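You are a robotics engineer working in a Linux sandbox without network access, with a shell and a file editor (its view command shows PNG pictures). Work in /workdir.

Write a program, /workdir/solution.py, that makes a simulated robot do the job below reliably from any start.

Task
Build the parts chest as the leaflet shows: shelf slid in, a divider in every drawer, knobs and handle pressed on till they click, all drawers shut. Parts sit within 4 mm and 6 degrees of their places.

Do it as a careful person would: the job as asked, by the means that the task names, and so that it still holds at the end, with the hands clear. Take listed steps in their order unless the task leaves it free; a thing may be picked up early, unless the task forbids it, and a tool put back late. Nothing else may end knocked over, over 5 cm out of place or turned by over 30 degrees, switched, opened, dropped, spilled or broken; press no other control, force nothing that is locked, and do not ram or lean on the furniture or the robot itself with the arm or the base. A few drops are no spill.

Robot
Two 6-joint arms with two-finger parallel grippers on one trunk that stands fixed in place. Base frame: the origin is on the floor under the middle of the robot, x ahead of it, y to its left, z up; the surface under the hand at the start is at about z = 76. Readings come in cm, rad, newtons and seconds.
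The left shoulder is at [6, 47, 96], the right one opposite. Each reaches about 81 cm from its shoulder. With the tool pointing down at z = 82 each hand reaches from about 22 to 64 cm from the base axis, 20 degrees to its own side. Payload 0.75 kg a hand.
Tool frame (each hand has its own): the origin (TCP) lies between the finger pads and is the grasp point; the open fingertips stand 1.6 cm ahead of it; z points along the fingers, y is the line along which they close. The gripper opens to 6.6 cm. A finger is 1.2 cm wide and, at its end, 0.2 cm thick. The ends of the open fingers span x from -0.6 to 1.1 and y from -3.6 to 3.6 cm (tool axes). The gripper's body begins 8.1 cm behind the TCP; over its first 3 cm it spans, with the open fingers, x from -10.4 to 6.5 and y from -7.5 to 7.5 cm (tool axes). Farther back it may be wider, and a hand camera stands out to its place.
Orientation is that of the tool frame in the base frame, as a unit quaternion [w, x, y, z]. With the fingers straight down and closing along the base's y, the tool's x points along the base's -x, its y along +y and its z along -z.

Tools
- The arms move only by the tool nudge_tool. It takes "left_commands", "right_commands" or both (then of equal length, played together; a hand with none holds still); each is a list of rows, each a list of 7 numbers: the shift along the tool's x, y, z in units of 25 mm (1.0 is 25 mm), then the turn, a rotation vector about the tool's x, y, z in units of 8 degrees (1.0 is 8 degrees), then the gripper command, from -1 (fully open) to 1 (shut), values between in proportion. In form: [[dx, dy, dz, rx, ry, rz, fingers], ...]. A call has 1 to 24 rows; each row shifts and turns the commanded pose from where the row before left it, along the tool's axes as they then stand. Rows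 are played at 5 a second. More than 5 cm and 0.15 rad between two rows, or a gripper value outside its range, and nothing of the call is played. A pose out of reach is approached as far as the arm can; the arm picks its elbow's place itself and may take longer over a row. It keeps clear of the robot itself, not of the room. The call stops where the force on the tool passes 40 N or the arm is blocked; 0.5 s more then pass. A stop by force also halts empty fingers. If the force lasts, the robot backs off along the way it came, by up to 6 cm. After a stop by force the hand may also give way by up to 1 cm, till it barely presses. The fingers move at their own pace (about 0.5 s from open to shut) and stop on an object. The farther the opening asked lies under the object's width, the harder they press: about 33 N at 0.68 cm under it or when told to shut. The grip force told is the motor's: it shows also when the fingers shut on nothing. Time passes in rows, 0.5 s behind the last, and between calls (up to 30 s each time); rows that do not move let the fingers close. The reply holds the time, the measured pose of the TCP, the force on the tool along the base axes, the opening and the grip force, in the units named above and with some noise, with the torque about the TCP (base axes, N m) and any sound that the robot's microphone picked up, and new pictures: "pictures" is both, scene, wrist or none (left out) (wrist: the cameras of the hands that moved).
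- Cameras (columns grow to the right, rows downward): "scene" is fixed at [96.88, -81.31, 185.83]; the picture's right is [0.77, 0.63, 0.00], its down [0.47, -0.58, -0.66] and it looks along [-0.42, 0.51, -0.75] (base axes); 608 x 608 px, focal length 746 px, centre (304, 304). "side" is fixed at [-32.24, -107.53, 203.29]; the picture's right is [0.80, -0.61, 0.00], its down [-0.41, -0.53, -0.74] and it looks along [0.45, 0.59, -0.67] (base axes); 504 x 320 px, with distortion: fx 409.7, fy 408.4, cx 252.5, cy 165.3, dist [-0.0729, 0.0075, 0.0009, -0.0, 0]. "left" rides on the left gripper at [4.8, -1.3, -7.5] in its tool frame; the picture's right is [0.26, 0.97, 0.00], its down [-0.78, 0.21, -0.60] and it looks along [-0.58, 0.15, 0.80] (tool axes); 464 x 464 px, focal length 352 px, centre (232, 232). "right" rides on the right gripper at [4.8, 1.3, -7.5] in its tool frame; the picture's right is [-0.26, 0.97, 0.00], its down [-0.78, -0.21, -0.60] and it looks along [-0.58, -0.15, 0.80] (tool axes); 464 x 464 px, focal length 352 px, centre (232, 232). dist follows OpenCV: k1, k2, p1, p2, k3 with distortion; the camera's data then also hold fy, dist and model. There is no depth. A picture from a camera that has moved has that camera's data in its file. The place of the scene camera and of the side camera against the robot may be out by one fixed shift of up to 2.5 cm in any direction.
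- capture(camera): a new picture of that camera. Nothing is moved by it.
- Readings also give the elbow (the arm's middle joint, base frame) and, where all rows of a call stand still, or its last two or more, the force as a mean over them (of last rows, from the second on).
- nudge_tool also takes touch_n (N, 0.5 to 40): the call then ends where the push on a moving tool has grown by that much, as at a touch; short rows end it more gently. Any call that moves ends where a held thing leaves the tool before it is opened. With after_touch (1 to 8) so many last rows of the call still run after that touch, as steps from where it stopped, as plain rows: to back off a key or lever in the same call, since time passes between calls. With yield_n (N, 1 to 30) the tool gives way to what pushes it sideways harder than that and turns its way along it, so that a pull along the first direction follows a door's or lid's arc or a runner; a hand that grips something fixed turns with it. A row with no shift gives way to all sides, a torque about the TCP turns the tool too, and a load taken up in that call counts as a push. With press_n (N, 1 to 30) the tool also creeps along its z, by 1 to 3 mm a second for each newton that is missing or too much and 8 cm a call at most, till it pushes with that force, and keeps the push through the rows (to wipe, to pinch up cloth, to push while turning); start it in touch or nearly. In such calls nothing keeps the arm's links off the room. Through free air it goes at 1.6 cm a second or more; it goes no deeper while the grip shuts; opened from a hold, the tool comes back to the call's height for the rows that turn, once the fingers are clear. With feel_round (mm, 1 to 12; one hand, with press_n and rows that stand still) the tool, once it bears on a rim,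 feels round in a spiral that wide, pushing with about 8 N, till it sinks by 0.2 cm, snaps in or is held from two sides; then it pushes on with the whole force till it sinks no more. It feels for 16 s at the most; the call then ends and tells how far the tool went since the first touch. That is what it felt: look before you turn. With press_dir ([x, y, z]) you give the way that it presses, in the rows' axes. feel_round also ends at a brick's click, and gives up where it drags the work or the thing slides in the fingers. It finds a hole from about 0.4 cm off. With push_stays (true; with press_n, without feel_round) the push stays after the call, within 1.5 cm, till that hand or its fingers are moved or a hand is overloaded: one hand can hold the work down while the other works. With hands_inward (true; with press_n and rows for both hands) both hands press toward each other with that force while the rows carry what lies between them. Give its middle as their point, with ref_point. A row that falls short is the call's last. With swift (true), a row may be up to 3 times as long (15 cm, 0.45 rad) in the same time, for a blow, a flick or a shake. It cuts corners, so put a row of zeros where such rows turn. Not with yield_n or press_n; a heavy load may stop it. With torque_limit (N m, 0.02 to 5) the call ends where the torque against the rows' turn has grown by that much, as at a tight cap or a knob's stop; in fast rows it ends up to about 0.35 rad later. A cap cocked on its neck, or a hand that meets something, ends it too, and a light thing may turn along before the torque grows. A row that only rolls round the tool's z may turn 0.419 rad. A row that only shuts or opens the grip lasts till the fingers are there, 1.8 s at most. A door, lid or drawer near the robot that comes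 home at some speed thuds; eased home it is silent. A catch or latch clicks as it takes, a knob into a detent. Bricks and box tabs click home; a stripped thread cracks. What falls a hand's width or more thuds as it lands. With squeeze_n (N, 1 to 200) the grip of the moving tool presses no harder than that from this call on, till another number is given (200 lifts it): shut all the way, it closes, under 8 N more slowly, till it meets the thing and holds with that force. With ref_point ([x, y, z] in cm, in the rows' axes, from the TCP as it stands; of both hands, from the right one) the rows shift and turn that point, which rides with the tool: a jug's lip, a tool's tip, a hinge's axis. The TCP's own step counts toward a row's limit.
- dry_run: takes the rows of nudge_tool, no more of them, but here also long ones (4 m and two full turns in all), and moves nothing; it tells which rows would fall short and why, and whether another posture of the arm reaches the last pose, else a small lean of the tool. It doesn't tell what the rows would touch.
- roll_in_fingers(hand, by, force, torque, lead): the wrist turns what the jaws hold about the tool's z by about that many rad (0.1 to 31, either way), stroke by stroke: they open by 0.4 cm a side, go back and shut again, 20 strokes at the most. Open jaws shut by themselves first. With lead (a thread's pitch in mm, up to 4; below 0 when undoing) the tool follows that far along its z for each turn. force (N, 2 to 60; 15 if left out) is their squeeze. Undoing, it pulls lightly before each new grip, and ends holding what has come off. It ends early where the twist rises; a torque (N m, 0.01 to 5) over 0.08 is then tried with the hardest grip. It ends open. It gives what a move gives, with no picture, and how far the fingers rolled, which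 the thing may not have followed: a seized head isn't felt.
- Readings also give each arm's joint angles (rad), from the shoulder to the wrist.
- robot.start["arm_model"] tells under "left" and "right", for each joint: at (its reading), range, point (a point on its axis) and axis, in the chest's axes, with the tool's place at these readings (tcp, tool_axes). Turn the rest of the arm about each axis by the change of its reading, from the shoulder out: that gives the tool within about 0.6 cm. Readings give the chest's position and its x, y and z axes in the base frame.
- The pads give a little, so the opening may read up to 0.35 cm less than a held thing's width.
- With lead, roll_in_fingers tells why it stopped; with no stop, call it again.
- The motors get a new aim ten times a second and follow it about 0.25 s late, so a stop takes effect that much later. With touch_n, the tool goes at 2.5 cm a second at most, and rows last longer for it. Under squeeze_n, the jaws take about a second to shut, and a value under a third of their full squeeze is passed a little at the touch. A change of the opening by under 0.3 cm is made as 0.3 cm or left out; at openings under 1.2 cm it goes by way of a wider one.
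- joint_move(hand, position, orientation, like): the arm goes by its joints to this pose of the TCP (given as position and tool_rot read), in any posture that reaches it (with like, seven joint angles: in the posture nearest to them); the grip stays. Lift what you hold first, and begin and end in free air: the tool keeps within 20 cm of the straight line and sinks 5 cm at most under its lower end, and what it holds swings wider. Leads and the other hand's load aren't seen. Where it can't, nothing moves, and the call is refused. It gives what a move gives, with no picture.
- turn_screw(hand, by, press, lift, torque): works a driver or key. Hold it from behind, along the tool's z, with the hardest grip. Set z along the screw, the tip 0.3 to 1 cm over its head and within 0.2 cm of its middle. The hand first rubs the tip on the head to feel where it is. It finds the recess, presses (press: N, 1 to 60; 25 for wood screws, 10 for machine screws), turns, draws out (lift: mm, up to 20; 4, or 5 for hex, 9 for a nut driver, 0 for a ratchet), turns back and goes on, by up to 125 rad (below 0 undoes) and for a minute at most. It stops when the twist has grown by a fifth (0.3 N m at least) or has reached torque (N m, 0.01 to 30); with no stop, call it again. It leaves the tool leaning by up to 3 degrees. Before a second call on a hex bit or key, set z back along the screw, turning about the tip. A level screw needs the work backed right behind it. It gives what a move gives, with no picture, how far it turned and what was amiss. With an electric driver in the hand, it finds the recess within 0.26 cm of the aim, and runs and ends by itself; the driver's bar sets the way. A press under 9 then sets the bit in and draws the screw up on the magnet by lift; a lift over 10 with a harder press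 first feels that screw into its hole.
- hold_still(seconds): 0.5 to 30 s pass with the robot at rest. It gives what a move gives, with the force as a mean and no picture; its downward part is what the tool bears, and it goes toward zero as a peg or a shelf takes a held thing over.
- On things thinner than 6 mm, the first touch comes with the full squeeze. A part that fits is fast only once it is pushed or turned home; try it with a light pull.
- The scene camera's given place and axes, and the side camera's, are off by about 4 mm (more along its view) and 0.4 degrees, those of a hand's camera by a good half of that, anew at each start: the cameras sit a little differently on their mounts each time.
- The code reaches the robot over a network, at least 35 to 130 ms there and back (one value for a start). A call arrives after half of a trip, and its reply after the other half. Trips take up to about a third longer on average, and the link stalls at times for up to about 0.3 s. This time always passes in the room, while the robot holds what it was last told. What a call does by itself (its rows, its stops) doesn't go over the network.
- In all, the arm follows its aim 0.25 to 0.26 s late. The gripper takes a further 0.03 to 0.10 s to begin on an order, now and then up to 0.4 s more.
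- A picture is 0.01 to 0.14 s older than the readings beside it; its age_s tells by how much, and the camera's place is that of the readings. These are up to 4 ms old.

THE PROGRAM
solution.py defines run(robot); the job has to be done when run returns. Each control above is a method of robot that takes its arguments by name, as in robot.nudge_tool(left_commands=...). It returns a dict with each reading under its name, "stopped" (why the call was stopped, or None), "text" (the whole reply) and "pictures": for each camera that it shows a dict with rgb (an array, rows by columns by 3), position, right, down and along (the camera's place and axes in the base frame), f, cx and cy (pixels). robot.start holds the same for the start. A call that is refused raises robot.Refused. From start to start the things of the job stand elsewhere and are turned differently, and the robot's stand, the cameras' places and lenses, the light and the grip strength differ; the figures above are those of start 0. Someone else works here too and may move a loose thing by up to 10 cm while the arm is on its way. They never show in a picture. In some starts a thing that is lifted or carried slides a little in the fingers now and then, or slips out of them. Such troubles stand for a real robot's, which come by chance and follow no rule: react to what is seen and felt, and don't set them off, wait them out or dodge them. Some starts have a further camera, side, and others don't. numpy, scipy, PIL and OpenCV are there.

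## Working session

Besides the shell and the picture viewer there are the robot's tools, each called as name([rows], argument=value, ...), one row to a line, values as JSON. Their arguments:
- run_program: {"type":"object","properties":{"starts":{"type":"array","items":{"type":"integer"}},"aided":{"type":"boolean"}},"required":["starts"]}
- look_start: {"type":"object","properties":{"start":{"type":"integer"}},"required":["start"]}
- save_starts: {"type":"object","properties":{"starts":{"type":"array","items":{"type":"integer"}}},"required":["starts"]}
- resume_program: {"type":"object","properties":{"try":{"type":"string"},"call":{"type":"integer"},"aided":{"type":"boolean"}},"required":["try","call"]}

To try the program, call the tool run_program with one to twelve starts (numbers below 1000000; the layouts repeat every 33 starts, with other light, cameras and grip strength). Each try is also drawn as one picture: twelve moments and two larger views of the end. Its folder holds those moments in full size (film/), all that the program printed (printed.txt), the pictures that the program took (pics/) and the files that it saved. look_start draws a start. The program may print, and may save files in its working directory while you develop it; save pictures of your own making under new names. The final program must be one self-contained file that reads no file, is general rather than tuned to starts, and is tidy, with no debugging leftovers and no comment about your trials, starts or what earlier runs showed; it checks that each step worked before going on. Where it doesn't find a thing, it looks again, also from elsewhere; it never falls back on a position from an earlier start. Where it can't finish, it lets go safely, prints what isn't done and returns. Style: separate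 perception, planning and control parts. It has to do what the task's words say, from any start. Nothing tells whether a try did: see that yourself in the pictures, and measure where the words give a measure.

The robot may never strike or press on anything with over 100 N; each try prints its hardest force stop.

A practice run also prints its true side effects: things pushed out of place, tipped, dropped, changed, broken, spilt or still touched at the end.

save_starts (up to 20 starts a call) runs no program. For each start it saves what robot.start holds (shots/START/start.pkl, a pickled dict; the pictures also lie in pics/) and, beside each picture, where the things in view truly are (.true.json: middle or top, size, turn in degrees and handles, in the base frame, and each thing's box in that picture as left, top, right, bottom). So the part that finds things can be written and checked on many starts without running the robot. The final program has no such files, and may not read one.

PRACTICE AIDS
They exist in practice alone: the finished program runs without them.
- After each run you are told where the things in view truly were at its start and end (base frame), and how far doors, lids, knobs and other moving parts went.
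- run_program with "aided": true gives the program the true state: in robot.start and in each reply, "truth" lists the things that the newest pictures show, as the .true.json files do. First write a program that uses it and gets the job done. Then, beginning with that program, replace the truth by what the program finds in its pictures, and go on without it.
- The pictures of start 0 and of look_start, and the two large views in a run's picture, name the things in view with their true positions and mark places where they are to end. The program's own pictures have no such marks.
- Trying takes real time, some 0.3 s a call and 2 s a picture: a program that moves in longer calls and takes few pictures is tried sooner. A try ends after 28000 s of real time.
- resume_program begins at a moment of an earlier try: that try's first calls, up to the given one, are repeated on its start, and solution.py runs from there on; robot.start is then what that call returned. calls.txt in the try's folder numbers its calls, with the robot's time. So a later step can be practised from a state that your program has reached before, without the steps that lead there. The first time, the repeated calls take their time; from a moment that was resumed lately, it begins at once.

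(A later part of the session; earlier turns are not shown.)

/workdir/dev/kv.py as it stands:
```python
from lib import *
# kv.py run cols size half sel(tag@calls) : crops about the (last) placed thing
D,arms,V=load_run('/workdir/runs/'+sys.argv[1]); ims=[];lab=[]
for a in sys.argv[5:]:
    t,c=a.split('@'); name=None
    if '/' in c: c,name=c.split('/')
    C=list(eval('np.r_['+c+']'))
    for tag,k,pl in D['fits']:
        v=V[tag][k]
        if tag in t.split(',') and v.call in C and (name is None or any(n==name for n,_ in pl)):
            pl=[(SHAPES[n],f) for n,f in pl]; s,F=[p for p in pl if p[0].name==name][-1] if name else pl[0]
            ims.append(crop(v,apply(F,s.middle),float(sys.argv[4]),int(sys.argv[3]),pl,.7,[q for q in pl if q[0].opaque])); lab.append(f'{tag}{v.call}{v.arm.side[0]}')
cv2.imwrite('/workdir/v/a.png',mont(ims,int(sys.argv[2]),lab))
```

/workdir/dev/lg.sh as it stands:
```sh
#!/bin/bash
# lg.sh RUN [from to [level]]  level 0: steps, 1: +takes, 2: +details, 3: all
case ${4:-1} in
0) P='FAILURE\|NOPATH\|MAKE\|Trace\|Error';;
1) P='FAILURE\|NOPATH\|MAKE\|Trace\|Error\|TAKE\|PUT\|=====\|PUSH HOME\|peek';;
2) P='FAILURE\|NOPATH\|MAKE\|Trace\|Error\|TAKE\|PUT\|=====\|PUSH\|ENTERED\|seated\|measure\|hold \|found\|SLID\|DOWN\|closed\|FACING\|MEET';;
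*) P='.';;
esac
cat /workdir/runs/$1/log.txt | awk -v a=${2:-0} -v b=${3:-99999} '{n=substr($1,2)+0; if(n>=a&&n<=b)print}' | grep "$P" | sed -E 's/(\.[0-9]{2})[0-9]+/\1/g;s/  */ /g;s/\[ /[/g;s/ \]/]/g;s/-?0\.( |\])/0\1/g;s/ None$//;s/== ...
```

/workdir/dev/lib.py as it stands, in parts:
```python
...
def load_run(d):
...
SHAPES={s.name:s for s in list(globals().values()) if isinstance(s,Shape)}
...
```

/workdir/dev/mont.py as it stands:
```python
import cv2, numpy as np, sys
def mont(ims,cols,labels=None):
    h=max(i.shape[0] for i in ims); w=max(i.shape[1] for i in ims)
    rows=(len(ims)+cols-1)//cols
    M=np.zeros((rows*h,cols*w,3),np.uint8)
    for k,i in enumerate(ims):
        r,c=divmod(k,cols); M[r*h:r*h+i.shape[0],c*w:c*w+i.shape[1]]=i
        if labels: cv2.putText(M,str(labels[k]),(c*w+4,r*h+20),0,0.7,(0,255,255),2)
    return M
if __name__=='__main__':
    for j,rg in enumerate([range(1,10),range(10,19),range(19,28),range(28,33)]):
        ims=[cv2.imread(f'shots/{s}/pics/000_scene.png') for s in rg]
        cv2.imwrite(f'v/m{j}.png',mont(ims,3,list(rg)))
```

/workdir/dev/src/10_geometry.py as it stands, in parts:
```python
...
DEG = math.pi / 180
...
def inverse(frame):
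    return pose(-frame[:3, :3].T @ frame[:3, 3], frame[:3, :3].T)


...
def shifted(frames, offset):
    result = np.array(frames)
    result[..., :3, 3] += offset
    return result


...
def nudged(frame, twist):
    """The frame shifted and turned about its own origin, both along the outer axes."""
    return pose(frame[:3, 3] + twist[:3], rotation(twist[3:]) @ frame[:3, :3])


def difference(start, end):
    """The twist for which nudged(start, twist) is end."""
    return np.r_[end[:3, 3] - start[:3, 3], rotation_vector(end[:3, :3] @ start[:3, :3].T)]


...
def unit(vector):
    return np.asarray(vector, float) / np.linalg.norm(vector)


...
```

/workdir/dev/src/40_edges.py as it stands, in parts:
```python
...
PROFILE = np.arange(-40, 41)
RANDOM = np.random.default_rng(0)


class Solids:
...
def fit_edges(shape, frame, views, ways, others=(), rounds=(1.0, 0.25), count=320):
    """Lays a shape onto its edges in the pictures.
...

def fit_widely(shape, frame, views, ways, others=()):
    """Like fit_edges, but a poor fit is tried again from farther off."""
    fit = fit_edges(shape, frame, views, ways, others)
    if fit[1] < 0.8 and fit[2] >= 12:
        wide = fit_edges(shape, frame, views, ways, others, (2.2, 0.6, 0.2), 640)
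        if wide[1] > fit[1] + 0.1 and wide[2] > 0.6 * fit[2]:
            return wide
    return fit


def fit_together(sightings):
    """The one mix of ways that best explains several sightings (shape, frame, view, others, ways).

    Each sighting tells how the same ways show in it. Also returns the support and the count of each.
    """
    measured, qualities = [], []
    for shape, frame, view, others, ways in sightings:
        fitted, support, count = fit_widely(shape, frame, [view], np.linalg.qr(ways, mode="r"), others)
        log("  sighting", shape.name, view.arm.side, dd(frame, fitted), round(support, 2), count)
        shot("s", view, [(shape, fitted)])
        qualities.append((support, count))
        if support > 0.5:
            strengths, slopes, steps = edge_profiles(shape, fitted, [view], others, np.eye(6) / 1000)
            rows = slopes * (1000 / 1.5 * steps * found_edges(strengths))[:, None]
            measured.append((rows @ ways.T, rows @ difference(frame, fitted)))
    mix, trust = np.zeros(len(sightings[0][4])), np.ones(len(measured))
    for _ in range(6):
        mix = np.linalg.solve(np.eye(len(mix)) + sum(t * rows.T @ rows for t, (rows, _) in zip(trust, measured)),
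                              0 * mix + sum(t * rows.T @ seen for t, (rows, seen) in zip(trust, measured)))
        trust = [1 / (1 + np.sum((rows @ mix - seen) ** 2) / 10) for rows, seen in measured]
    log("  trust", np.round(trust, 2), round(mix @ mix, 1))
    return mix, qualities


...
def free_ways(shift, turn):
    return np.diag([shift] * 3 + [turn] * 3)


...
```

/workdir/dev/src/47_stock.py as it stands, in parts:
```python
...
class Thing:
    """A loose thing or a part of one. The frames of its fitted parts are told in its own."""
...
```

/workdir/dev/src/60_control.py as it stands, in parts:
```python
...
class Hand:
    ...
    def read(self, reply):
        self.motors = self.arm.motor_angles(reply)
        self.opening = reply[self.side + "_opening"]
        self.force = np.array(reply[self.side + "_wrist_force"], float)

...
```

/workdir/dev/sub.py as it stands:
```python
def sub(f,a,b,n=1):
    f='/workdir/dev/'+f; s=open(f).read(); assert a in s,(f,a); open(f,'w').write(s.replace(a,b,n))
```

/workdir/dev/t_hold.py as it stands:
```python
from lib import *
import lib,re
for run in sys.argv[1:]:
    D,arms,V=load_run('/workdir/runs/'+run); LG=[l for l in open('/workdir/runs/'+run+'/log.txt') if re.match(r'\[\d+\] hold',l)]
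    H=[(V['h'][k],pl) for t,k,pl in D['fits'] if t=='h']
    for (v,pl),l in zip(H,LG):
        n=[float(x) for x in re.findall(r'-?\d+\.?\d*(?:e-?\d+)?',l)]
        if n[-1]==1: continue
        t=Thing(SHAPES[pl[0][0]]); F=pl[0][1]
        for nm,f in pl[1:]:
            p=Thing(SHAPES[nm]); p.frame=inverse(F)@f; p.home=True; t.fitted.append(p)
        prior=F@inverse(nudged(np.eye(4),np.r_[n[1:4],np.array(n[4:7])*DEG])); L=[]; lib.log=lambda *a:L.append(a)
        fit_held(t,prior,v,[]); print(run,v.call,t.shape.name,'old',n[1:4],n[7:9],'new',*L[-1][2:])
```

```bash
cd /workdir/dev; python3 kv.py 023_start14 4 320 7 m@820,823 && cp ../v/a.png ../v/b.png; python3 kv.py 023_start15 4 320 7 m@615; python3 - <<'E'
import cv2,numpy as np
a=cv2.imread('/workdir/v/a.png');b=cv2.imread('/workdir/v/b.png')
cv2.imwrite('/workdir/v/a.png',np.hstack([b[:,:640],a[:,:320]]))
E
cat t_calls.py; grep -h "edge\|calibration" ../runs/023_start14/log.txt | head -3; python3 t_calls.py 023_start14 818:824 | cut -c1-330
```

```text
from lib import *
D=pickle.load(open(sorted(glob.glob('/workdir/runs/'+sys.argv[1]+'*'))[0]+'/dump.pkl','rb'))
for i in eval('np.r_['+sys.argv[2]+']'):
    if i>len(D['calls']): break
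    n,kw,r=D['calls'][i-1]
    for s in SIDES:
        if s+'_commands' in kw: print(i,s[0],len(kw[s+'_commands']),r['clock'],r[s+'_position'],r[s+'_opening'],r[s+'_gripper_force'],r[s+'_wrist_force'],r['stopped'] or '',[l[:60] for l in r['text'].splitlines() if 'heard' in l] or '')
[20] calibration 0.05302590258766052 2591
818 l 4 1243.3 [52.23, 19.32, 81.44] 6.2 0.0 [-0.8, -0.3, -4.2]  
819 l 24 1249.2 [42.02, 11.15, 83.02] 5.12 32.9 [-4.7, 6.5, 0.7]  
820 l 16 1253.0 [39.24, 8.83, 81.87] 5.12 33.4 [5.9, -6.8, -1.3]  
821 l 2 1254.2 [38.97, 8.88, 81.61] 5.12 32.8 [0.8, -1.2, 2.8]  
822 l 24 1259.9 [36.83, 7.13, 81.37] 5.12 33.5 [-1.3, 2.4, 3.2]  ['heard: thud, thud']
823 l 3 1261.1 [36.69, 6.99, 81.38] 5.12 33.2 [-0.7, 1.1, 4.0]  
```

View /workdir/v/a.png

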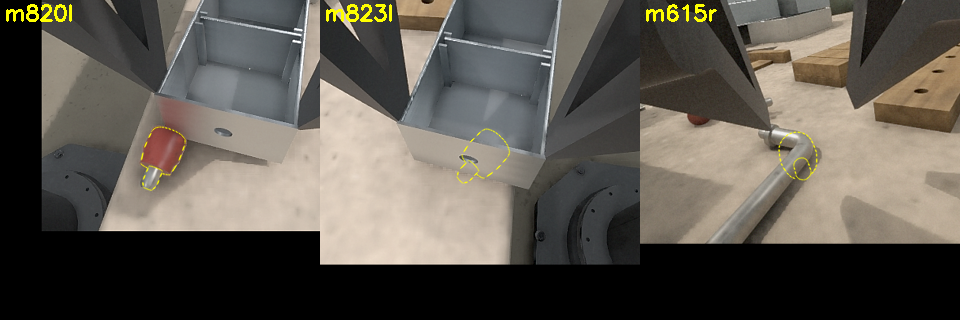

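```bash
cd /workdir/dev; for s in 4 15 17 30 14 9 2; do echo "-- $s"; python3 t_calls.py 023_start$s 1:2000 | grep "heard" | grep -v "heard: snap'" | cut -c1-160; done; grep "handle" ../runs/023_start15/log.txt | head -4 | cut -c1-200
```

```text
-- 4
-- 15
495 r 1 765.3 [48.05, -20.71, 77.76] 3.24 0.1 [1.6, 0.1, -2.9]  ['heard: thud, thud']
-- 17
-- 30
-- 14
822 l 24 1259.9 [36.83, 7.13, 81.37] 5.12 33.5 [-1.3, 2.4, 3.2]  ['heard: thud, thud']
-- 9
-- 2
[20] handles [(array([ 48.66, -13.12,  76.7 ,   7.01,   0.  ]), 0.87, 199)]
[20] found handle [ 48.66 -13.12  76.7    7.01   0.  ] None
[639] confirm handle [-0.44  0.05  0.    0.    0.    2.19] 0.38 121
[639] handles [(array([  47.73,  -13.14,   76.62, -168.96,   93.5 ]), 0.82, 167)]
```

```bash
cd /workdir/dev; W=170 ./lg.sh 023_start15 478 504 2; python3 t_calls.py 023_start15 484:497 | cut -c1-200; cat pv.py; python3 pv.py 023_start15 4 320 8 46,-17,77 486 498 8
```

```text
481 measure drawer [51.23 43.78 75.95 90.23 0.1] [0.03 0.01 -0.05 0.09 0.04 0.47] 0.96 98
481 = fitting a knob cpu31 w520
481 TAKE knob right [-0.95 0 -0.41] 0 22 0.0 [46.68 -20.54 76.8 -178.43 0]
487 measure knob [46.66 -20.6 76.79 -175.7 0] [0.02 0.06 -0.01 0 0 2.72] 1.0 36
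491 measure knob [46.65 -20.6 76.79 -175.96 0.02] [0.01 0 -0.01 0 0.02 -0.25] 1.0 36
496 closed 1.54
497 hold knob [-0.06 -0.01 0.13 0.03 -1.43 -0.37] 0.96 32 1
497 MEET [44.2 0 82.5 60 22.5] [0 0 0 45. 0 0]
498 TAKE drawer left [2.6 0 1.4] 180 42 0.0 [43.19 43.97 76. 89.79 0]
499 measure drawer [43.04 43.96 75.97 89.57 0.25] [-0.01 0.15 -0.03 0.16 -0.2 -0.22] 0.92 94
502 measure drawer [43.05 43.95 76. 89.58 0.2] [-0.01 -0.01 0 0.16 -0.13 0.01] 0.94 92
484 r 3 755.4 [48.61, -20.45, 82.34] 3.24 0.0 [-12.1, -6.8, 0.7]  
485 r 2 756.5 [48.82, -20.45, 82.48] 3.24 0.2 [6.7, 5.2, -2.2]  
486 r 1 757.2 [48.82, -20.79, 82.58] 3.24 0.1 [-0.9, 0.3, -3.9]  
487 r 3 758.4 [49.16, -20.55, 81.76] 3.24 0.0 [1.9, 0.6, 2.4]  
488 r 3 759.5 [48.62, -20.79, 79.9] 3.24 0.1 [1.3, 0.4, 2.9]  
489 r 1 760.3 [48.49, -20.64, 79.75] 3.24 0.0 [1.9, 1.2, 2.2]  
490 r 1 761.1 [48.57, -20.84, 79.71] 3.24 0.1 [-5.0, -3.4, 2.1]  
491 r 1 761.8 [48.58, -20.85, 79.7] 3.24 0.1 [-5.4, -2.4, 1.3]  
492 r 3 763.0 [48.28, -20.9, 78.02] 3.24 0.1 [2.9, -0.3, 2.2]  
493 r 1 763.8 [48.03, -20.91, 77.67] 3.24 0.2 [-9.5, -4.9, 2.6]  
494 r 1 764.5 [48.06, -20.95, 77.78] 3.24 0.1 [-0.7, -1.1, -2.1]  
495 r 1 765.3 [48.05, -20.71, 77.76] 3.24 0.1 [1.6, 0.1, -2.9]  ['heard: thud, thud']
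496 r 1 766.2 [48.07, -20.68, 77.78] 1.54 30.3 [-0.2, -0.6, 0.3]  
from lib import *
# pv.py run cols size half x,y,z from to : crops of all views that show a point
D,arms,V=load_run('/workdir/runs/'+sys.argv[1]); p=np.array(eval(sys.argv[5]),float); a,b=int(sys.argv[6]),int(sys.argv[7])
W={(v.call,v.arm.side):v for L in V.values() for v in L if a<=v.call<=b}
S=[]
for k,v in sorted(W.items()):
    px,d=v.project(p)
    if d>5 and (px>15).all() and (px<450).all(): S.append(v)
n=int(sys.argv[8]) if len(sys.argv)>8 else 24
S=[S[i] for i in sorted(set(np.linspace(0,len(S)-1,n).round().astype(int)))]
cv2.imwrite('/workdir/v/a.png',mont([crop(v,p,float(sys.argv[4]),int(sys.argv[3])) for v in S],int(sys.argv[2]),[f'{v.call}{v.arm.side[0]}' for v in S]))
```

View /workdir/v/a.png

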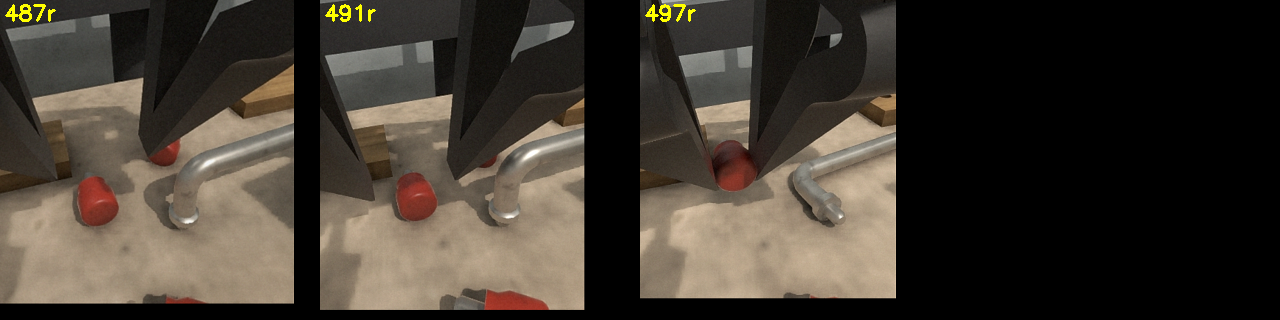

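```bash
cd /workdir/dev; W=150 ./lg.sh 023_start17 570 686 3 | grep -v "sighting\|trust\|steer\|measure\|at grip" | sed 's/ERR.*//' | head -90
```

```text
572 hold drawer [0.03 0.02 -0.01 -0.2 -0.39 -0.44] 0.86 81 1
576 = fitting a knob cpu39 w605
576 TAKE knob right [-0.95 0 -0.41] 0 22 0.0 [58.36 -20.65 76.8 71.93 0]
585 closed 1.54
586 hold knob [0.03 0.01 0.14 0.11 -1.32 -0.64] 0.97 30 1
586 MEET [45.25 0 82.5 60 22.5] [0 0 0 45. 0 0]
589 TAKE drawer left [2.6 0 1.4] 180 42 0.0 [44.29 17.83 76. -149.96 0]
596 closed 5.09
597 hold drawer [-0.29 0.02 -0.05 -0.11 0.33 0.14] 0.87 81 1
601 hold drawer [0.26 0.02 -0.02 0.11 0.63 -0.93] 0.88 81 1
603 SIGHT knob lead [-3.96 0.21 -0.02] rot [-0.72 -0.25 0.04] 
608 SIGHT knob lead [-2.22 -0.04 0.11] rot [0.37 0.32 -0.23] 
614 SIGHT knob lead [-1.56 0.15 0.15] rot [-0.05 0.16 -0.15] 
622 SIGHT knob lead [-0.86 -0.13 0] rot [0.31 0.49 -0.65] 
622 ENTERED -0.06 of 0.6 [-0.13 0]
624 SIGHT knob lead [-1.32 -0.22 0.09] rot [0.24 -0.13 0.39] 
629 SIGHT knob lead [-1.65 0.11 -0.02] rot [-0.26 0.2 0] 
635 SIGHT knob lead [-0.94 -0.03 -0.13] rot [-0.09 0.77 -0.79] 
635 ENTERED -0.14 of 0.6 [-0.03 -0.13]
637 SIGHT knob lead [-1.26 0.04 -0.29] rot [0.08 0.1 -0.05] 
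642 SIGHT knob lead [-1.62 0.1 0.03] rot [-0.14 -0.41 -0.11] 
648 SIGHT knob lead [-0.91 -0.08 -0.03] rot [0.39 0.6 -0.95] 
648 ENTERED -0.11 of 0.6 [-0.08 -0.03]
650 SIGHT knob lead [-1.25 -0.04 0.03] rot [-0.14 -0.49 -0.08] 
657 SIGHT knob lead [-1.47 -0.38 0.15] rot [0.11 0.01 -0.18] 
664 SIGHT knob lead [-0.9 -0.16 -0.1] rot [-0.04 0.2 -0.78] 
664 ENTERED -0.1 of 0.6 [-0.16 -0.1]
666 SIGHT knob lead [-1.26 -0.38 -0.07] rot [0.26 -0.1 -0.05] 
669 SIGHT knob lead [-1.53 -0.01 0.2] rot [-0.14 -0.37 -0.41] 
673 SIGHT knob lead [-0.77 0.13 0.14] rot [-0.1 0.4 -0.84] 
673 ENTERED 0.03 of 0.6 [0.13 0.14]
675 SIGHT knob lead [-1.22 0.1 0.09] rot [0 0.01 0.61] 
679 SIGHT knob lead [-1.65 0.02 -0.18] rot [0.08 0.07 -0.07] 
683 SIGHT knob lead [-0.86 0.18 -0.13] rot [-0.44 0.52 -0.18] 
683 ENTERED -0.06 of 0.6 [0.18 -0.13]
684 FAILURE the knob does not go in fit_knob>attempts cpu43 w707
686 PUT knob [38.25 -22. 76.8 0 0]
```

```bash
cd /workdir/dev; python3 kv.py 023_start17 4 320 3.5 o@603,608,614,622 w@614 h@597,601 m@590:596
```

```text
(no output)
```

View /workdir/v/a.png

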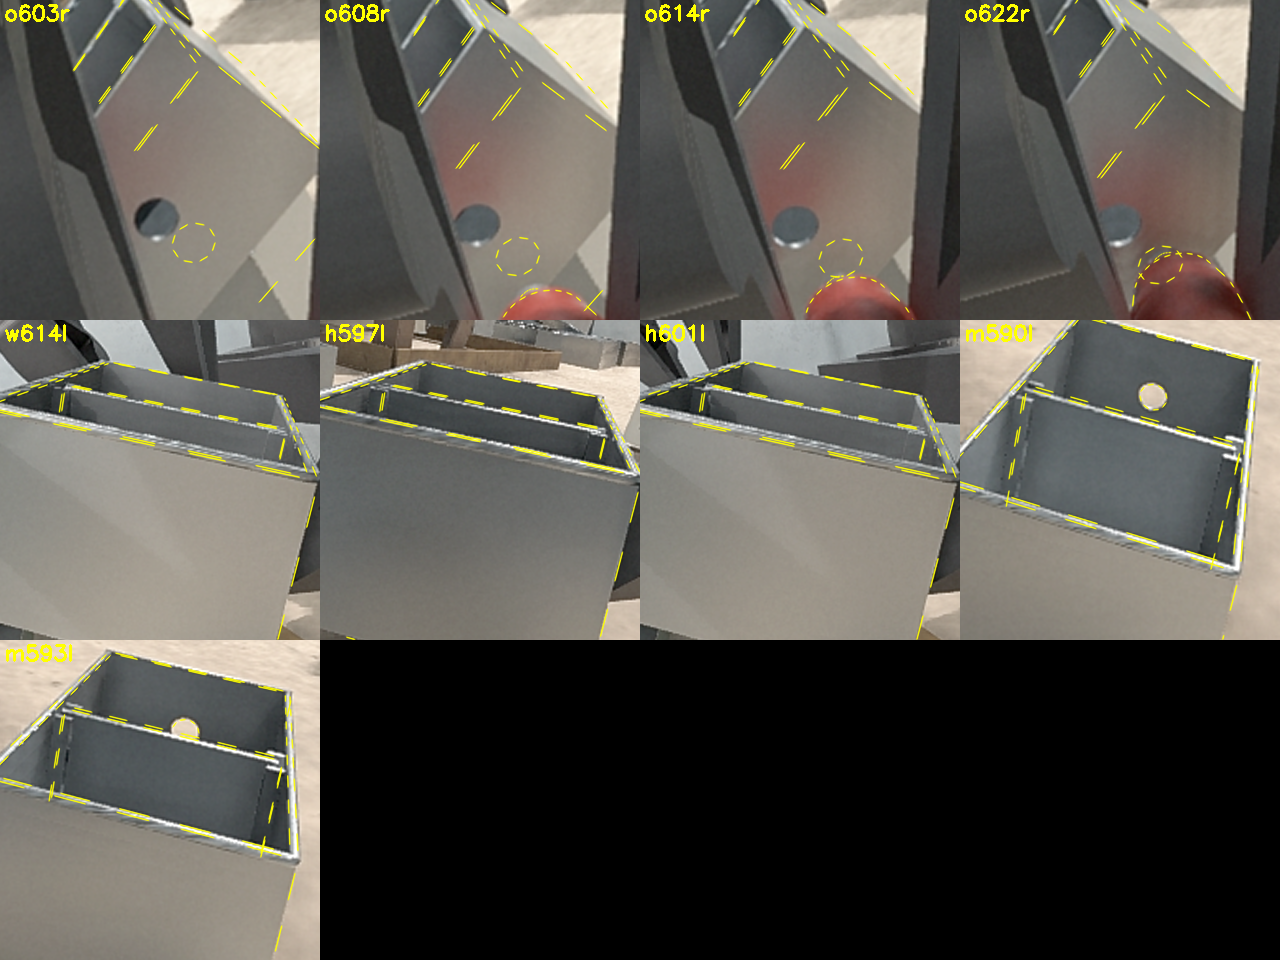

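```bash
cd /workdir/dev; grep -h calibration ../runs/023_*/log.txt; W=150 ./lg.sh 023_start17 603 614 3 | grep "sighting\|trust" | head -12; for s in 4 15 17 30 14 2; do echo "-- $s"; awk '/MEET/{m=1} m&&/sighting drawer right/{print; m=0}' ../runs/023_start$s/log.txt | cut -c1-110 | head -9; done
```

```text
[20] calibration 0.05302590258766052 2591
[20] calibration 0.058340597295434164 3589
[20] calibration 0.05602460274019434 2530
[20] calibration 0.05454650971859834 1921
[20] calibration 0.05085232296515577 2450
[20] calibration 0.0629697859810141 2265
[20] calibration 0.044510259799996066 2282
603 sighting knob left [0 0 0 0 0 0] 0.0 0
603 sighting drawer left [0.04 0.02 0.01 0 -0.04 -0.32] 0.91 81
603 sighting knob right [-0.06 0.01 0.07 0.05 -0.01 -0.38] 0.94 32
603 sighting drawer right [0.03 -0.11 -0.35 2.36 1.03 1.56] 0.67 53
603 trust [0.89 0.99 0.15] 9.4
608 sighting knob left [0 0 0 0 0 0] 0.0 0
608 sighting drawer left [-0.03 -0.02 -0.01 -0.13 -0.05 0.11] 0.89 81
608 sighting knob right [-0.05 0 0.02 0.06 0.78 -0.35] 0.94 32
608 sighting drawer right [-0.29 0.31 -0.27 0.29 -2.94 5.37] 0.65 49
608 trust [0.99 0.99 0.01] 3.1
614 sighting knob left [0 0 0 0 0 0] 0.0 0
614 sighting drawer left [0.02 0.01 0 0.04 -0.03 -0.06] 0.88 81
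-- 4
[808]   sighting drawer right [ 0.14 -0.05 -0.07  0.31  0.1   0.44] 0.98 62
[865]   sighting drawer right [-0.03 -0.01 -0.07  0.07  0.18  0.97] 0.96 63
[917]   sighting drawer right [ 0.09  0.01 -0.06 -0.47  0.61  0.53] 0.9 42
[1016]   sighting drawer right [-0.    0.05 -0.06  0.03  0.16  0.93] 0.97 61
[1087]   sighting drawer right [ 0.07  0.14 -0.07  0.21 -0.56  1.84] 0.95 64
[1230]   sighting drawer right [ 0.07  0.03 -0.07 -0.15  0.16  1.05] 0.95 64
-- 15
[454]   sighting drawer right [ 0.16 -0.05 -0.19  0.69 -0.39  0.16] 0.9 49
[511]   sighting drawer right [ 0.08 -0.07 -0.23 -0.5  -0.04  0.29] 0.84 54
[587]   sighting drawer right [ 0.29 -0.17 -0.22 -0.62 -0.44  0.88] 0.86 51
[691]   sighting drawer right [ 0.12 -0.04 -0.21  0.75 -0.44  0.13] 0.94 48
[766]   sighting drawer right [ 0.2  -0.15 -0.19 -0.57  0.61 -0.  ] 0.92 50
-- 17
[531]   sighting drawer right [ 0.25 -0.09  0.5   0.04  0.68  0.4 ] 0.94 51
[603]   sighting drawer right [ 0.03 -0.11 -0.35  2.36  1.03  1.56] 0.67 53
[744]   sighting drawer right [ 0.09  0.01 -0.18  0.03 -1.29  3.07] 0.58 51
[881]   sighting drawer right [ 0.21 -0.1   0.42  0.09  2.35  0.32] 0.91 51
[953]   sighting drawer right [ 0.04 -0.3  -0.34  1.6   1.18  1.49] 0.64 44
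[1096]   sighting drawer right [ 0.13 -0.13 -0.43  2.19  0.37  1.17] 0.66 48
[1233]   sighting drawer right [ 0.04 -0.05 -0.37  2.97 -2.66  0.71] 0.61 51
[1390]   sighting drawer right [ 0.   -0.15 -0.42  2.2  -1.48  1.26] 0.68 53
[1530]   sighting drawer right [ 0.14 -0.08 -0.22  2.53 -0.54  0.89] 0.66 52
-- 30
[536]   sighting drawer right [ 0.28 -0.15 -0.14  0.79 -0.24  1.09] 0.92 49
[591]   sighting drawer right [ 0.24 -0.05 -0.15 -0.16  0.63 -0.42] 0.88 51
[647]   sighting drawer right [ 0.22 -0.05 -0.09  0.57 -0.18 -0.95] 0.91 69
[727]   sighting drawer right [ 0.1   0.11 -0.16  0.7   0.68 -0.03] 0.94 69
[827]   sighting drawer right [ 0.12  0.05 -0.09 -0.33 -0.1  -0.03] 0.86 66
[903]   sighting drawer right [ 0.09 -0.15 -0.23  0.28  0.59 -0.18] 0.95 69
-- 14
[496]   sighting drawer right [ 0.04  0.19 -0.34  0.22  0.1   0.78] 0.93 52
[547]   sighting drawer right [ 0.21  0.08 -0.4   0.3  -0.   -0.46] 0.96 69
[615]   sighting drawer right [-0.02  0.07 -0.33  0.15 -0.6  -0.41] 0.96 66
[682]   sighting drawer right [-0.09  0.13 -0.3  -0.23 -0.53 -0.01] 0.95 67
[734]   sighting drawer right [ 0.18  0.04 -0.32  0.02 -0.62 -0.18] 0.92 68
-- 2
[434]   sighting drawer right [-0.09  0.23 -0.07  0.21  0.9   0.8 ] 0.85 66
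[524]   sighting drawer right [ 0.09 -0.08 -0.05  0.46  0.11 -1.67] 0.92 70
[604]   sighting drawer right [ 0.14 -0.05 -0.17  0.37  0.68 -0.1 ] 0.93 71
[679]   sighting drawer right [ 0.07  0.09 -0.13  0.69  1.03  0.66] 0.88 70
[757]   sighting drawer right [ 0.17  0.02 -0.12  0.57  0.84 -0.42] 0.94 72
[872]   sighting drawer right [ 0.23 -0.12 -0.09  0.09  0.87 -0.14] 0.93 66
```

```bash
cd /workdir/dev; W=150 ./lg.sh 023_start17 1900 1960 3 | grep -v "sighting\|trust\|steer\|measure\|at grip" | sed 's/ERR.*//' | tail -14;  python3 t_calls.py 023_start17 1949:1957 | cut -c1-130; grep "^\[1954\] FAIL" ../runs/023_start17/log.txt | rev | cut -c1-100 | rev
```

```text
1903 ENTERED -0.62 of 0.6 [0.14 0.04]
1905 SIGHT knob lead [-1.44 0.16 0.04] rot [0.09 -0.56 0.29] 
1912 SIGHT knob lead [-1.46 -0.01 -0.04] rot [0.08 0.01 0.1] 
1920 SIGHT knob lead [-1.48 -0.06 -0.02] rot [-0.17 0.03 -1.42] 
1920 ENTERED -0.68 of 0.6 [-0.06 -0.02]
1922 SIGHT knob lead [-1.45 -0.17 0.03] rot [0.21 -0.66 0.33] 
1929 SIGHT knob lead [-1.47 -0.19 0.04] rot [-0.1 0.4 0.55] 
1937 SIGHT knob lead [-1.42 -0.18 0.11] rot [-0.26 0.84 -0.71] 
1937 ENTERED -0.62 of 0.6 [-0.18 0.11]
1939 SIGHT knob lead [-1.45 -0.21 0.15] rot [0.04 -0.23 -0.11] 
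1946 SIGHT knob lead [-1.78 -0.15 0.79] rot [-0.02 2.8 -1.18] 
1954 FAILURE stopped in row 6 (right hand): the force on the tool passed its limit at 40 N (the readings are from after the stop); the commanded pose 
1955 PUT knob [40.25 12. 76.8 60 0]
1958 hold knob [0.02 -0.02 -0.1 -0.08 2.98 -0.19] 0.9 29 1
1949 r 1 2938.1 [46.8, 5.51, 84.69] 1.54 33.1 [-8.0, -17.2, 12.3]  
1950 r 1 2938.9 [46.81, 5.52, 84.7] 1.54 33.1 [-10.4, -19.0, 13.3]  
1951 r 1 2939.7 [46.8, 5.53, 84.69] 1.54 33.5 [-8.5, -15.4, 15.4]  
1952 r 1 2940.4 [46.77, 5.51, 84.68] 1.54 33.4 [-5.8, -15.2, 13.6]  
1953 r 1 2941.2 [46.75, 5.5, 84.66] 1.54 33.3 [-6.1, -16.7, 16.1]  
1954 r 6 2943.1 [47.74, 6.62, 84.59] 1.54 33.3 [-0.5, -0.6, 0.5] stopped in row 6 (right hand): the force on the tool passed its l
1955 r 6 2944.9 [39.43, 0.85, 84.24] 1.54 32.5 [6.7, 6.0, -4.6]  
1956 r 4 2946.4 [36.88, 6.17, 80.24] 1.54 33.1 [-3.9, -7.1, 2.2]  bash: rev: command not found
bash: rev: command not found
```

```bash
cd /workdir/dev; cat > t_wide.py <<'E'
from lib import *
import lib,time
# refit own-view drawer sightings of knob dockings from displaced starts
rng=np.random.default_rng(1)
def old(shape,frame,views,ways,others=()):
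    fit=fit_edges(shape,frame,views,ways,others)
    if fit[1]<0.8 and fit[2]>=12:
        wide=fit_edges(shape,frame,views,ways,others,(2.2,0.6,0.2),640)
        if wide[1]>fit[1]+0.1 and wide[2]>0.6*fit[2]: return wide
    return fit
for run in sys.argv[2:]:
    D,arms,V=load_run('/workdir/runs/'+run); name=sys.argv[1]
    S=[(V['o'][k],pl) for t,k,pl in D['fits'] if t=='o' and pl[-1][0]==name]
    res=[]
    for v,pl in S[::max(1,len(S)//5)]:
        t=Thing(SHAPES[pl[0][0]]); F=pl[0][1]
        for nm,f in pl[1:-1]:
            p=Thing(SHAPES[nm]); p.frame=inverse(F)@f; p.home=True; t.fitted.append(p)
        others=[(SHAPES[pl[-1][0]],pl[-1][1])]; ways=free_ways(.22,.6*DEG); ways[4,4]=2*DEG
        G,s,c=lib.fit_widely(t.look,F,[v],ways,others); row=[]
        for r in (.5,.8,1.1,1.4):
            for k in range(3):
                st=nudged(G,np.r_[unit(rng.normal(size=3))*r,rng.normal(size=3)*DEG]); o=[]
                for fn in (old,lib.fit_widely):
                    t0=time.process_time(); f,s2,c2=fn(t.look,st,[v],ways,others); o+=[s2>s-.08,time.process_time()-t0]
                row.append(o)
        res.append(np.array(row).reshape(4,3,4).mean(1)); print(run,v.call,round(s,2),np.round(difference(F,G)[:3],2),end='; ')
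    print(); print(np.round(np.mean(res,0).T,2))
E
python3 - <<'E'
from sub import sub
sub('src/40_edges.py','''    """Like fit_edges, but a poor fit is tried again from farther off."""
    fit = fit_edges(shape, frame, views, ways, others)
    if fit[1] < 0.8 and fit[2] >= 12:
        wide = fit_edges(shape, frame, views, ways, others, (2.2, 0.6, 0.2), 640)
        if wide[1] > fit[1] + 0.1 and wide[2] > 0.6 * fit[2]:
            return wide
    return fit
''','''    """Like fit_edges, but a poor fit is tried again from farther off, also with shifts alone at first."""
    fit = fit_edges(shape, frame, views, ways, others)
    if fit[1] >= 0.8 or fit[2] < 12:
        return fit
    slid = fit_edges(shape, frame, views, np.array(ways) * (1, 1, 1, 0, 0, 0), others, (3.0,), 640)[0]
    wider = [fit_edges(shape, frame, views, ways, others, (2.2, 0.6, 0.2), 640), fit_edges(shape, slid, views, ways, others)]
    return max((wide for wide in wider if wide[1] > fit[1] + 0.1 and wide[2] > 0.6 * fit[2]),
               key=lambda wide: wide[1], default=fit)
''')
E
python3 t_wide.py knob 023_start17 023_start14
```

```text
023_start17 531 0.95 [ 0.01  0.02 -0.02]; 023_start17 775 0.92 [-0.09  0.28  0.8 ]; 023_start17 1102 0.94 [-0.32  0.14  0.94]; 023_start17 1309 0.66 [-0.   -0.12 -0.02]; 023_start17 1584 0.88 [-0.32 -0.01  0.95]; 023_start17 1929 0.75 [-0.    0.31  0.08]; 
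[[1.   0.83 0.39 0.22]
 [0.01 0.01 0.02 0.02]
 [1.   0.83 0.56 0.56]
 [0.02 0.02 0.03 0.03]]
023_start14 496 0.93 [ 0.01  0.04 -0.01]; 023_start14 561 0.93 [-0.03 -0.07  0.02]; 023_start14 636 0.88 [-0.03 -0.04  0.01]; 023_start14 692 0.95 [-0.03 -0.02  0.01]; 023_start14 757 0.89 [-0.01 -0.01  0.  ]; 023_start14 787 0.96 [ 0.04  0.04 -0.01]; 
[[1.   0.83 0.78 0.39]
 [0.01 0.01 0.02 0.02]
 [1.   0.89 0.83 0.61]
 [0.01 0.01 0.03 0.03]]
```

```bash
cd /workdir/dev; python3 - <<'E'
from sub import sub
s=open('src/40_edges.py').read()
a=s.index('def fit_widely'); b=s.index('def fit_together')
s=s[:a]+'''def fit_widely(shape, frame, views, ways, others=()):
    """Like fit_edges, but a poor fit is tried again from farther off."""
    fit = fit_edges(shape, frame, views, ways, others)
    if fit[1] >= 0.8 or fit[2] < 12:
        return fit
    _, spreads, axes = np.linalg.svd(np.array(ways)[:, :3])
    wider = [fit_edges(shape, shifted(frame, 3.5 * spreads * bearing @ axes), views, ways, others) for bearing in BEARINGS]
    wider.append(fit_edges(shape, frame, views, ways, others, (2.2, 0.6, 0.2), 640))
    return max((wide for wide in wider if wide[1] > fit[1] + 0.1 and wide[2] > 0.6 * fit[2]),
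               key=lambda wide: wide[1], default=fit)


'''+s[b:]
s=s.replace('''RANDOM = np.random.default_rng(0)
''','''RANDOM = np.random.default_rng(0)
BEARINGS = [*np.eye(3), *-np.eye(3), *map(unit, itertools.product((-1, 1), repeat=3))]
''')
open('src/40_edges.py','w').write(s)
E
python3 t_wide.py knob 023_start17 023_start14;  python3 t_wide.py divider 023_start17 023_start14; python3 t_hold.py 022_start10 022_start27 | awk '{d=($5$6$7); print}' | cut -c1-150 | grep -v "new \[ *-\?0\.[01]" 
```

```text
023_start17 531 0.95 [ 0.01  0.02 -0.02]; 023_start17 775 0.92 [-0.01  0.4   0.77]; 023_start17 1102 0.96 [-0.31  0.16  0.92]; 023_start17 1309 0.96 [0.02 0.49 0.86]; 023_start17 1584 0.93 [-0.08  0.33  0.84]; 023_start17 1929 0.61 [-0.16 -0.2  -0.12]; 
[[0.83 0.61 0.17 0.11]
 [0.01 0.02 0.03 0.03]
 [0.83 0.78 0.89 0.56]
 [0.03 0.09 0.14 0.15]]
023_start14 496 0.9 [-0.05  0.05  0.03]; 023_start14 561 0.93 [-0.03 -0.06  0.01]; 023_start14 636 0.88 [-0.04 -0.05  0.01]; 023_start14 692 0.95 [-0.03 -0.04  0.01]; 023_start14 757 0.89 [-0.01 -0.01  0.  ]; 023_start14 787 0.96 [ 0.05  0.05 -0.01]; 
[[1.   0.78 0.83 0.44]
 [0.01 0.01 0.02 0.02]
 [1.   0.83 0.94 0.89]
 [0.01 0.04 0.11 0.12]]
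023_start17 133 0.98 [-0.    0.02  0.01]; 023_start17 198 0.92 [-0.01 -0.    0.01]; 023_start17 268 0.91 [ 0.1   0.03 -0.03]; 023_start17 340 0.92 [-0.13 -0.02 -0.03]; 023_start17 415 0.91 [-0.01  0.    0.  ]; 023_start17 491 0.92 [ 0.01  0.01 -0.01]; 
[[1.   0.78 0.89 1.  ]
 [0.01 0.01 0.03 0.03]
 [1.   0.89 0.94 1.  ]
 [0.01 0.02 0.15 0.16]]
023_start14 106 0.9 [0.04 0.02 0.02]; 023_start14 170 0.9 [ 0.08  0.03 -0.03]; 023_start14 237 0.95 [ 0.04  0.03 -0.02]; 023_start14 309 0.93 [ 0.05  0.03 -0.01]; 023_start14 369 0.93 [ 0.06  0.02 -0.02]; 023_start14 459 0.94 [ 0.03  0.02 -0.01]; 
[[1.   1.   1.   0.89]
 [0.01 0.01 0.03 0.03]
 [1.   0.94 0.89 1.  ]
 [0.01 0.03 0.14 0.15]]
022_start10 100 drawer old [0.0, -0.01, 0.01] [0.58, 52.0] new [ 0.   -0.01  0.   -0.17  0.42 -0.27] 0.85 33 1
022_start10 932 drawer old [-0.63, -0.02, 0.88] [0.61, 39.0] new [  0.71  -0.01  -2.51   0.07 -18.06   0.13] 0.93 65 3
022_start10 1156 drawer old [0.01, -0.05, 0.01] [0.66, 103.0] new [ 0.   -0.05  0.01 -0.16  0.07  0.42] 0.73 88 1
022_start27 136 drawer old [-0.01, -0.01, 0.0] [0.68, 95.0] new [-0.   -0.03 -0.04 -0.58 -0.42  0.25] 0.76 84 1
022_start27 237 drawer old [0.06, -0.01, -0.07] [0.7, 73.0] new [ 0.   -0.03 -0.02 -0.02  0.11  0.16] 0.88 50 1
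022_start27 307 drawer old [0.0, -0.05, 0.09] [0.67, 103.0] new [-0.   -0.05  0.09  0.12  0.39  0.89] 0.77 84 1
022_start27 808 drawer old [0.03, -0.03, 0.03] [0.69, 103.0] new [-0.   -0.04  0.03 -0.71 -1.29  0.17] 0.76 88 1
022_start27 879 drawer old [-0.21, 0.03, 0.05] [0.68, 95.0] new [-0.2   0.03  0.05  0.21 -0.66 -0.41] 0.74 86 1
```

```bash
cd /workdir/dev; python3 - <<'E'
from sub import sub
sub('src/40_edges.py','if fit[1] >= 0.8 or','if fit[1] >= 0.86 or')
sub('src/40_edges.py','wide[1] > fit[1] + 0.1 and','wide[1] > fit[1] + 0.08 and')
E
W=150 ./lg.sh 023_start4 20 200 2 | grep -v "closed" | sed 's/ERR.*//' | head -70
```

```text
20 found leaflet [67.81 14.14 76. 11.32 22.]
20 found case [57.64 9.27 76. -1.65 0]
20 found long strip [43.4 -22.82 76. 0.99 0]
20 found rack [51.37 -23.34 76. -6.54 0]
20 found short strip [41.23 5.67 76. 0.89 0]
20 found rest [66.4 -14.75 76. 5. 0]
20 found divider [51.63 -21.74 76.8 84. 0]
20 found divider [51.97 -18.55 76.8 82.88 0]
20 found divider [52.31 -15.51 76.8 83.33 0]
20 found divider [51.26 -24.94 76.8 83.43 0]
20 found divider [50.89 -28.11 76.8 83.4 0]
20 found divider [50.54 -31.28 76.8 83.87 0]
20 found drawer [55.01 24.68 76. 11.4 0]
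20 found drawer [40.77 32.6 76. 0.99 0]
20 found drawer [43.94 43.88 76. 8.52 0]
20 found drawer [41.86 23.24 76. 23.37 0]
20 found drawer [56.45 33.28 76. 10.4 0]
20 found drawer [64.32 44.67 76. 24.12 0]
20 found shelf [69.1 -23.92 77.04 2.08 8.81]
20 found knob [44.19 -6.84 76.8 128.07 0]
20 found knob [53.41 -10.23 76.8 -69.31 0]
20 found knob [39.6 -6.8 76.8 -10.1 0]
20 found knob [58.32 -6.15 76.8 -101.68 0]
20 found knob [61.4 -39.98 76.8 -143.01 0]
20 found knob [55.75 -44.17 76.8 -137.56 0]
20 found handle [46.59 5.22 76.62 13. 93.5]
22 = fitting a shelf cpu8 w52
22 TAKE case left [0 4. 10.07] 300 20 0.0 [57.64 9.27 76. -1.65 0]
23 measure case [57.63 9.12 75.88 -2.27 0.32] [-0.01 -0.15 -0.12 -0.32 -0.02 -0.61] 0.91 69
26 measure case [57.6 9.12 75.93 -2.28 0.3] [-0.02 0 -0.07 -0.29 -0.07 -0.02] 0.96 65
30 hold case [-0.03 0.11 -0.08 0.87 1.36 3.17] 0.83 56 1
30 PUT case [55.55 6. 76. 15. 0]
33 hold case [-0.46 1.42 -0.4 7.48 3.76 3.96] 0.81 50 1
37 measure case [55.74 6.09 75.91 15.37 0.09] [0.11 0 -0.09 -0.03 0.09 -0.08] 0.82 65
37 TAKE case left [0 4. 10.19] 270 35 0.0 [55.74 6.09 76. 15.37 0]
38 measure case [55.65 6.06 76.02 15.73 0.29] [-0.1 0 0.02 -0.1 0.28 0.37] 0.91 55
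43 measure case [55.69 6.16 76.05 15.54 0.03] [0.07 0.09 0.05 0.03 0 -0.2] 0.89 52
51 hold case [-0.08 0 -0.15 0.82 0.46 0.25] 0.89 38 1
51 PUT case [55.55 6. 76. 15. 0]
53 hold case [0.06 0.8 -0.29 4.29 -0.19 0.26] 0.89 37 1
57 measure case [55.63 5.88 76.03 15.53 0.34] [-0.09 0.09 0.03 -0.14 0.31 0.44] 0.93 58
57 TAKE shelf right [-2.7 -2.79 0.48] 0 25 0 [69.1 -23.92 77.04 2.08 8.81]
62 measure shelf [68.99 -23.91 77.08 1.88 7.63] [-0.11 0.02 0.04 -0.92 1.98 -0.49] 0.87 53
66 measure shelf [68.91 -23.89 77.17 2.06 7.84] [-0.08 0.03 0.08 0.2 0.51 0.11] 0.87 48
74 hold shelf [0.05 0.01 -0.04 -0.02 0.1 0.11] 0.77 28 1
92 ENTERED 0.61 of 0.9 [0.15 -0.1]
94 SLID [-2.63 -0.09 0.04] -2.67
96 = pushing a shelf home cpu13 w113
96 PUSH HOME shelf left 0 36 0.0 0.99
98 measure case [55.88 6.04 75.99 15.79 0.32] [0.13 0.2 0.07 -0.03 0.03 0.07] 0.78 94
98 seated shelf [-0.26 0.05 0.09 0 0 0.23] 0.5 54 [-9.08 -0.48 -4.18]
98 PUSH HOME shelf left 0 45 0.0 1.89
99 measure case [55.95 6.03 75.99 15.87 0.38] [0.07 -0.02 0.07 -0.01 0.13 0.08] 0.79 86
99 seated shelf [-1.54 -0.01 0.04 0 0 0.07] 0.51 56 [-9.08 -0.48 -4.18]
99 PUSH HOME shelf right 0 36 0.0 2.22
101 measure case [55.93 6. 75.97 15.41 0.23] [-0.03 -0.03 0.04 -0.03 -0.13 -0.46] 0.79 102
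101 seated shelf [-0.69 0.1 0.15 0 0 0.32] 0.49 54 [-9.08 -0.48 -4.18]
101 FAILURE the shelf does not go home push_home cpu14 w120
124 found shelf [47.37 3.12 77.23 8.37 3.87] [-6.44 -0.51 -4.21 -0.39 -4.02 -7.06]
133 = fitting a shelf cpu20 w181
133 MAKE ROOM for case shelf
133 TAKE shelf left [0 2.79 0.44] 0 20 0 [47.31 3.14 77.23 8.43 3.87]
134 measure shelf [47.33 3.13 77.36 8.45 2.61] [0.03 -0.02 0.13 0.19 1.25 0.03] 0.76 31
139 measure shelf [47.38 3.13 77.36 8.61 2.] [0.04 0 0 -0.06 0.61 0.16] 0.82 30
146 hold shelf [-0.77 0 -0.05 0.55 -0.11 0.41] 0.73 11 2
146 PUT shelf [47.55 54. 76. 90 0]
149 hold shelf [0.01 0.01 0 -0.13 -0.03 0.38] 0.68 11 2
153 measure shelf [47.47 54.64 75.82 89.69 0.47] [0.7 -0.01 -0.18 0.19 -0.43 -0.44] 0.72 32
153 TAKE case left [0 4. 10.07] 270 20 0.0 [55.74 5.92 75.92 15.8 0.28]
155 measure case [55.69 5.87 75.97 15.64 0.43] [-0.06 -0.04 0.05 0.04 0.2 -0.16] 0.96 53
```

```bash
cd /workdir/dev; python3 t_calls.py 023_start4 90:99 | cut -c1-130; python3 kv.py 023_start4 4 320 11 w@85,92,94 o@94 m@98,37,43,57; W=150 ./lg.sh 023_start4 75 95 3 | grep SIGHT
```

```text
90 r 1 173.3 [45.51, -1.21, 83.69] 0.1 33.1 [7.3, 9.4, -2.9]  
91 r 5 174.9 [46.46, -0.82, 83.65] 0.1 33.1 [-6.7, -9.5, 0.6]  
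92 l 1 175.7 [43.89, 14.98, 89.36] 6.6 0.0 [-3.0, 1.8, 1.0]  
92 r 1 175.7 [46.47, -0.81, 83.66] 0.1 32.8 [-8.3, -9.8, 0.1]  
93 r 10 178.4 [51.78, 0.58, 83.45] 0.1 33.4 [-9.9, -10.9, 2.8]  
94 l 1 179.1 [43.88, 14.94, 89.35] 6.6 0.0 [-1.7, 2.2, 1.4]  
94 r 1 179.1 [51.78, 0.58, 83.45] 0.1 32.8 [-10.0, -10.8, 2.4]  
95 r 1 180.4 [51.84, 0.64, 83.44] 2.0 0.0 [0.4, 0.5, 2.6]  
96 r 3 181.6 [48.93, -0.17, 85.61] 2.0 0.1 [10.6, 13.1, -0.8]  
97 r 15 185.3 [29.61, -39.07, 104.3] 2.0 0.1 [4.7, 2.3, 2.2]  
98 l 11 188.2 [44.23, 4.76, 85.43] 6.6 0.1 [-4.6, 8.6, 1.3]  
80 SIGHT shelf lead [-10.34 0.12 0.39] rot [-0.13 -0.75 -0.39] ERR [0.06 0.17 0.12]
84 SIGHT shelf lead [-9.51 -0.1 0.25] rot [-0.48 0.78 -0.33] ERR [0.01 0.1 0.09]
92 SIGHT shelf lead [-8.09 0.15 0.3] rot [-0.04 0.24 0.3] ERR [0.04 0.14 0.1]
94 SIGHT shelf lead [-2.63 -0.09 0.04] rot [-0.26 0.08 -0.01] ERR [-0.05 0.06 -0.07]
```

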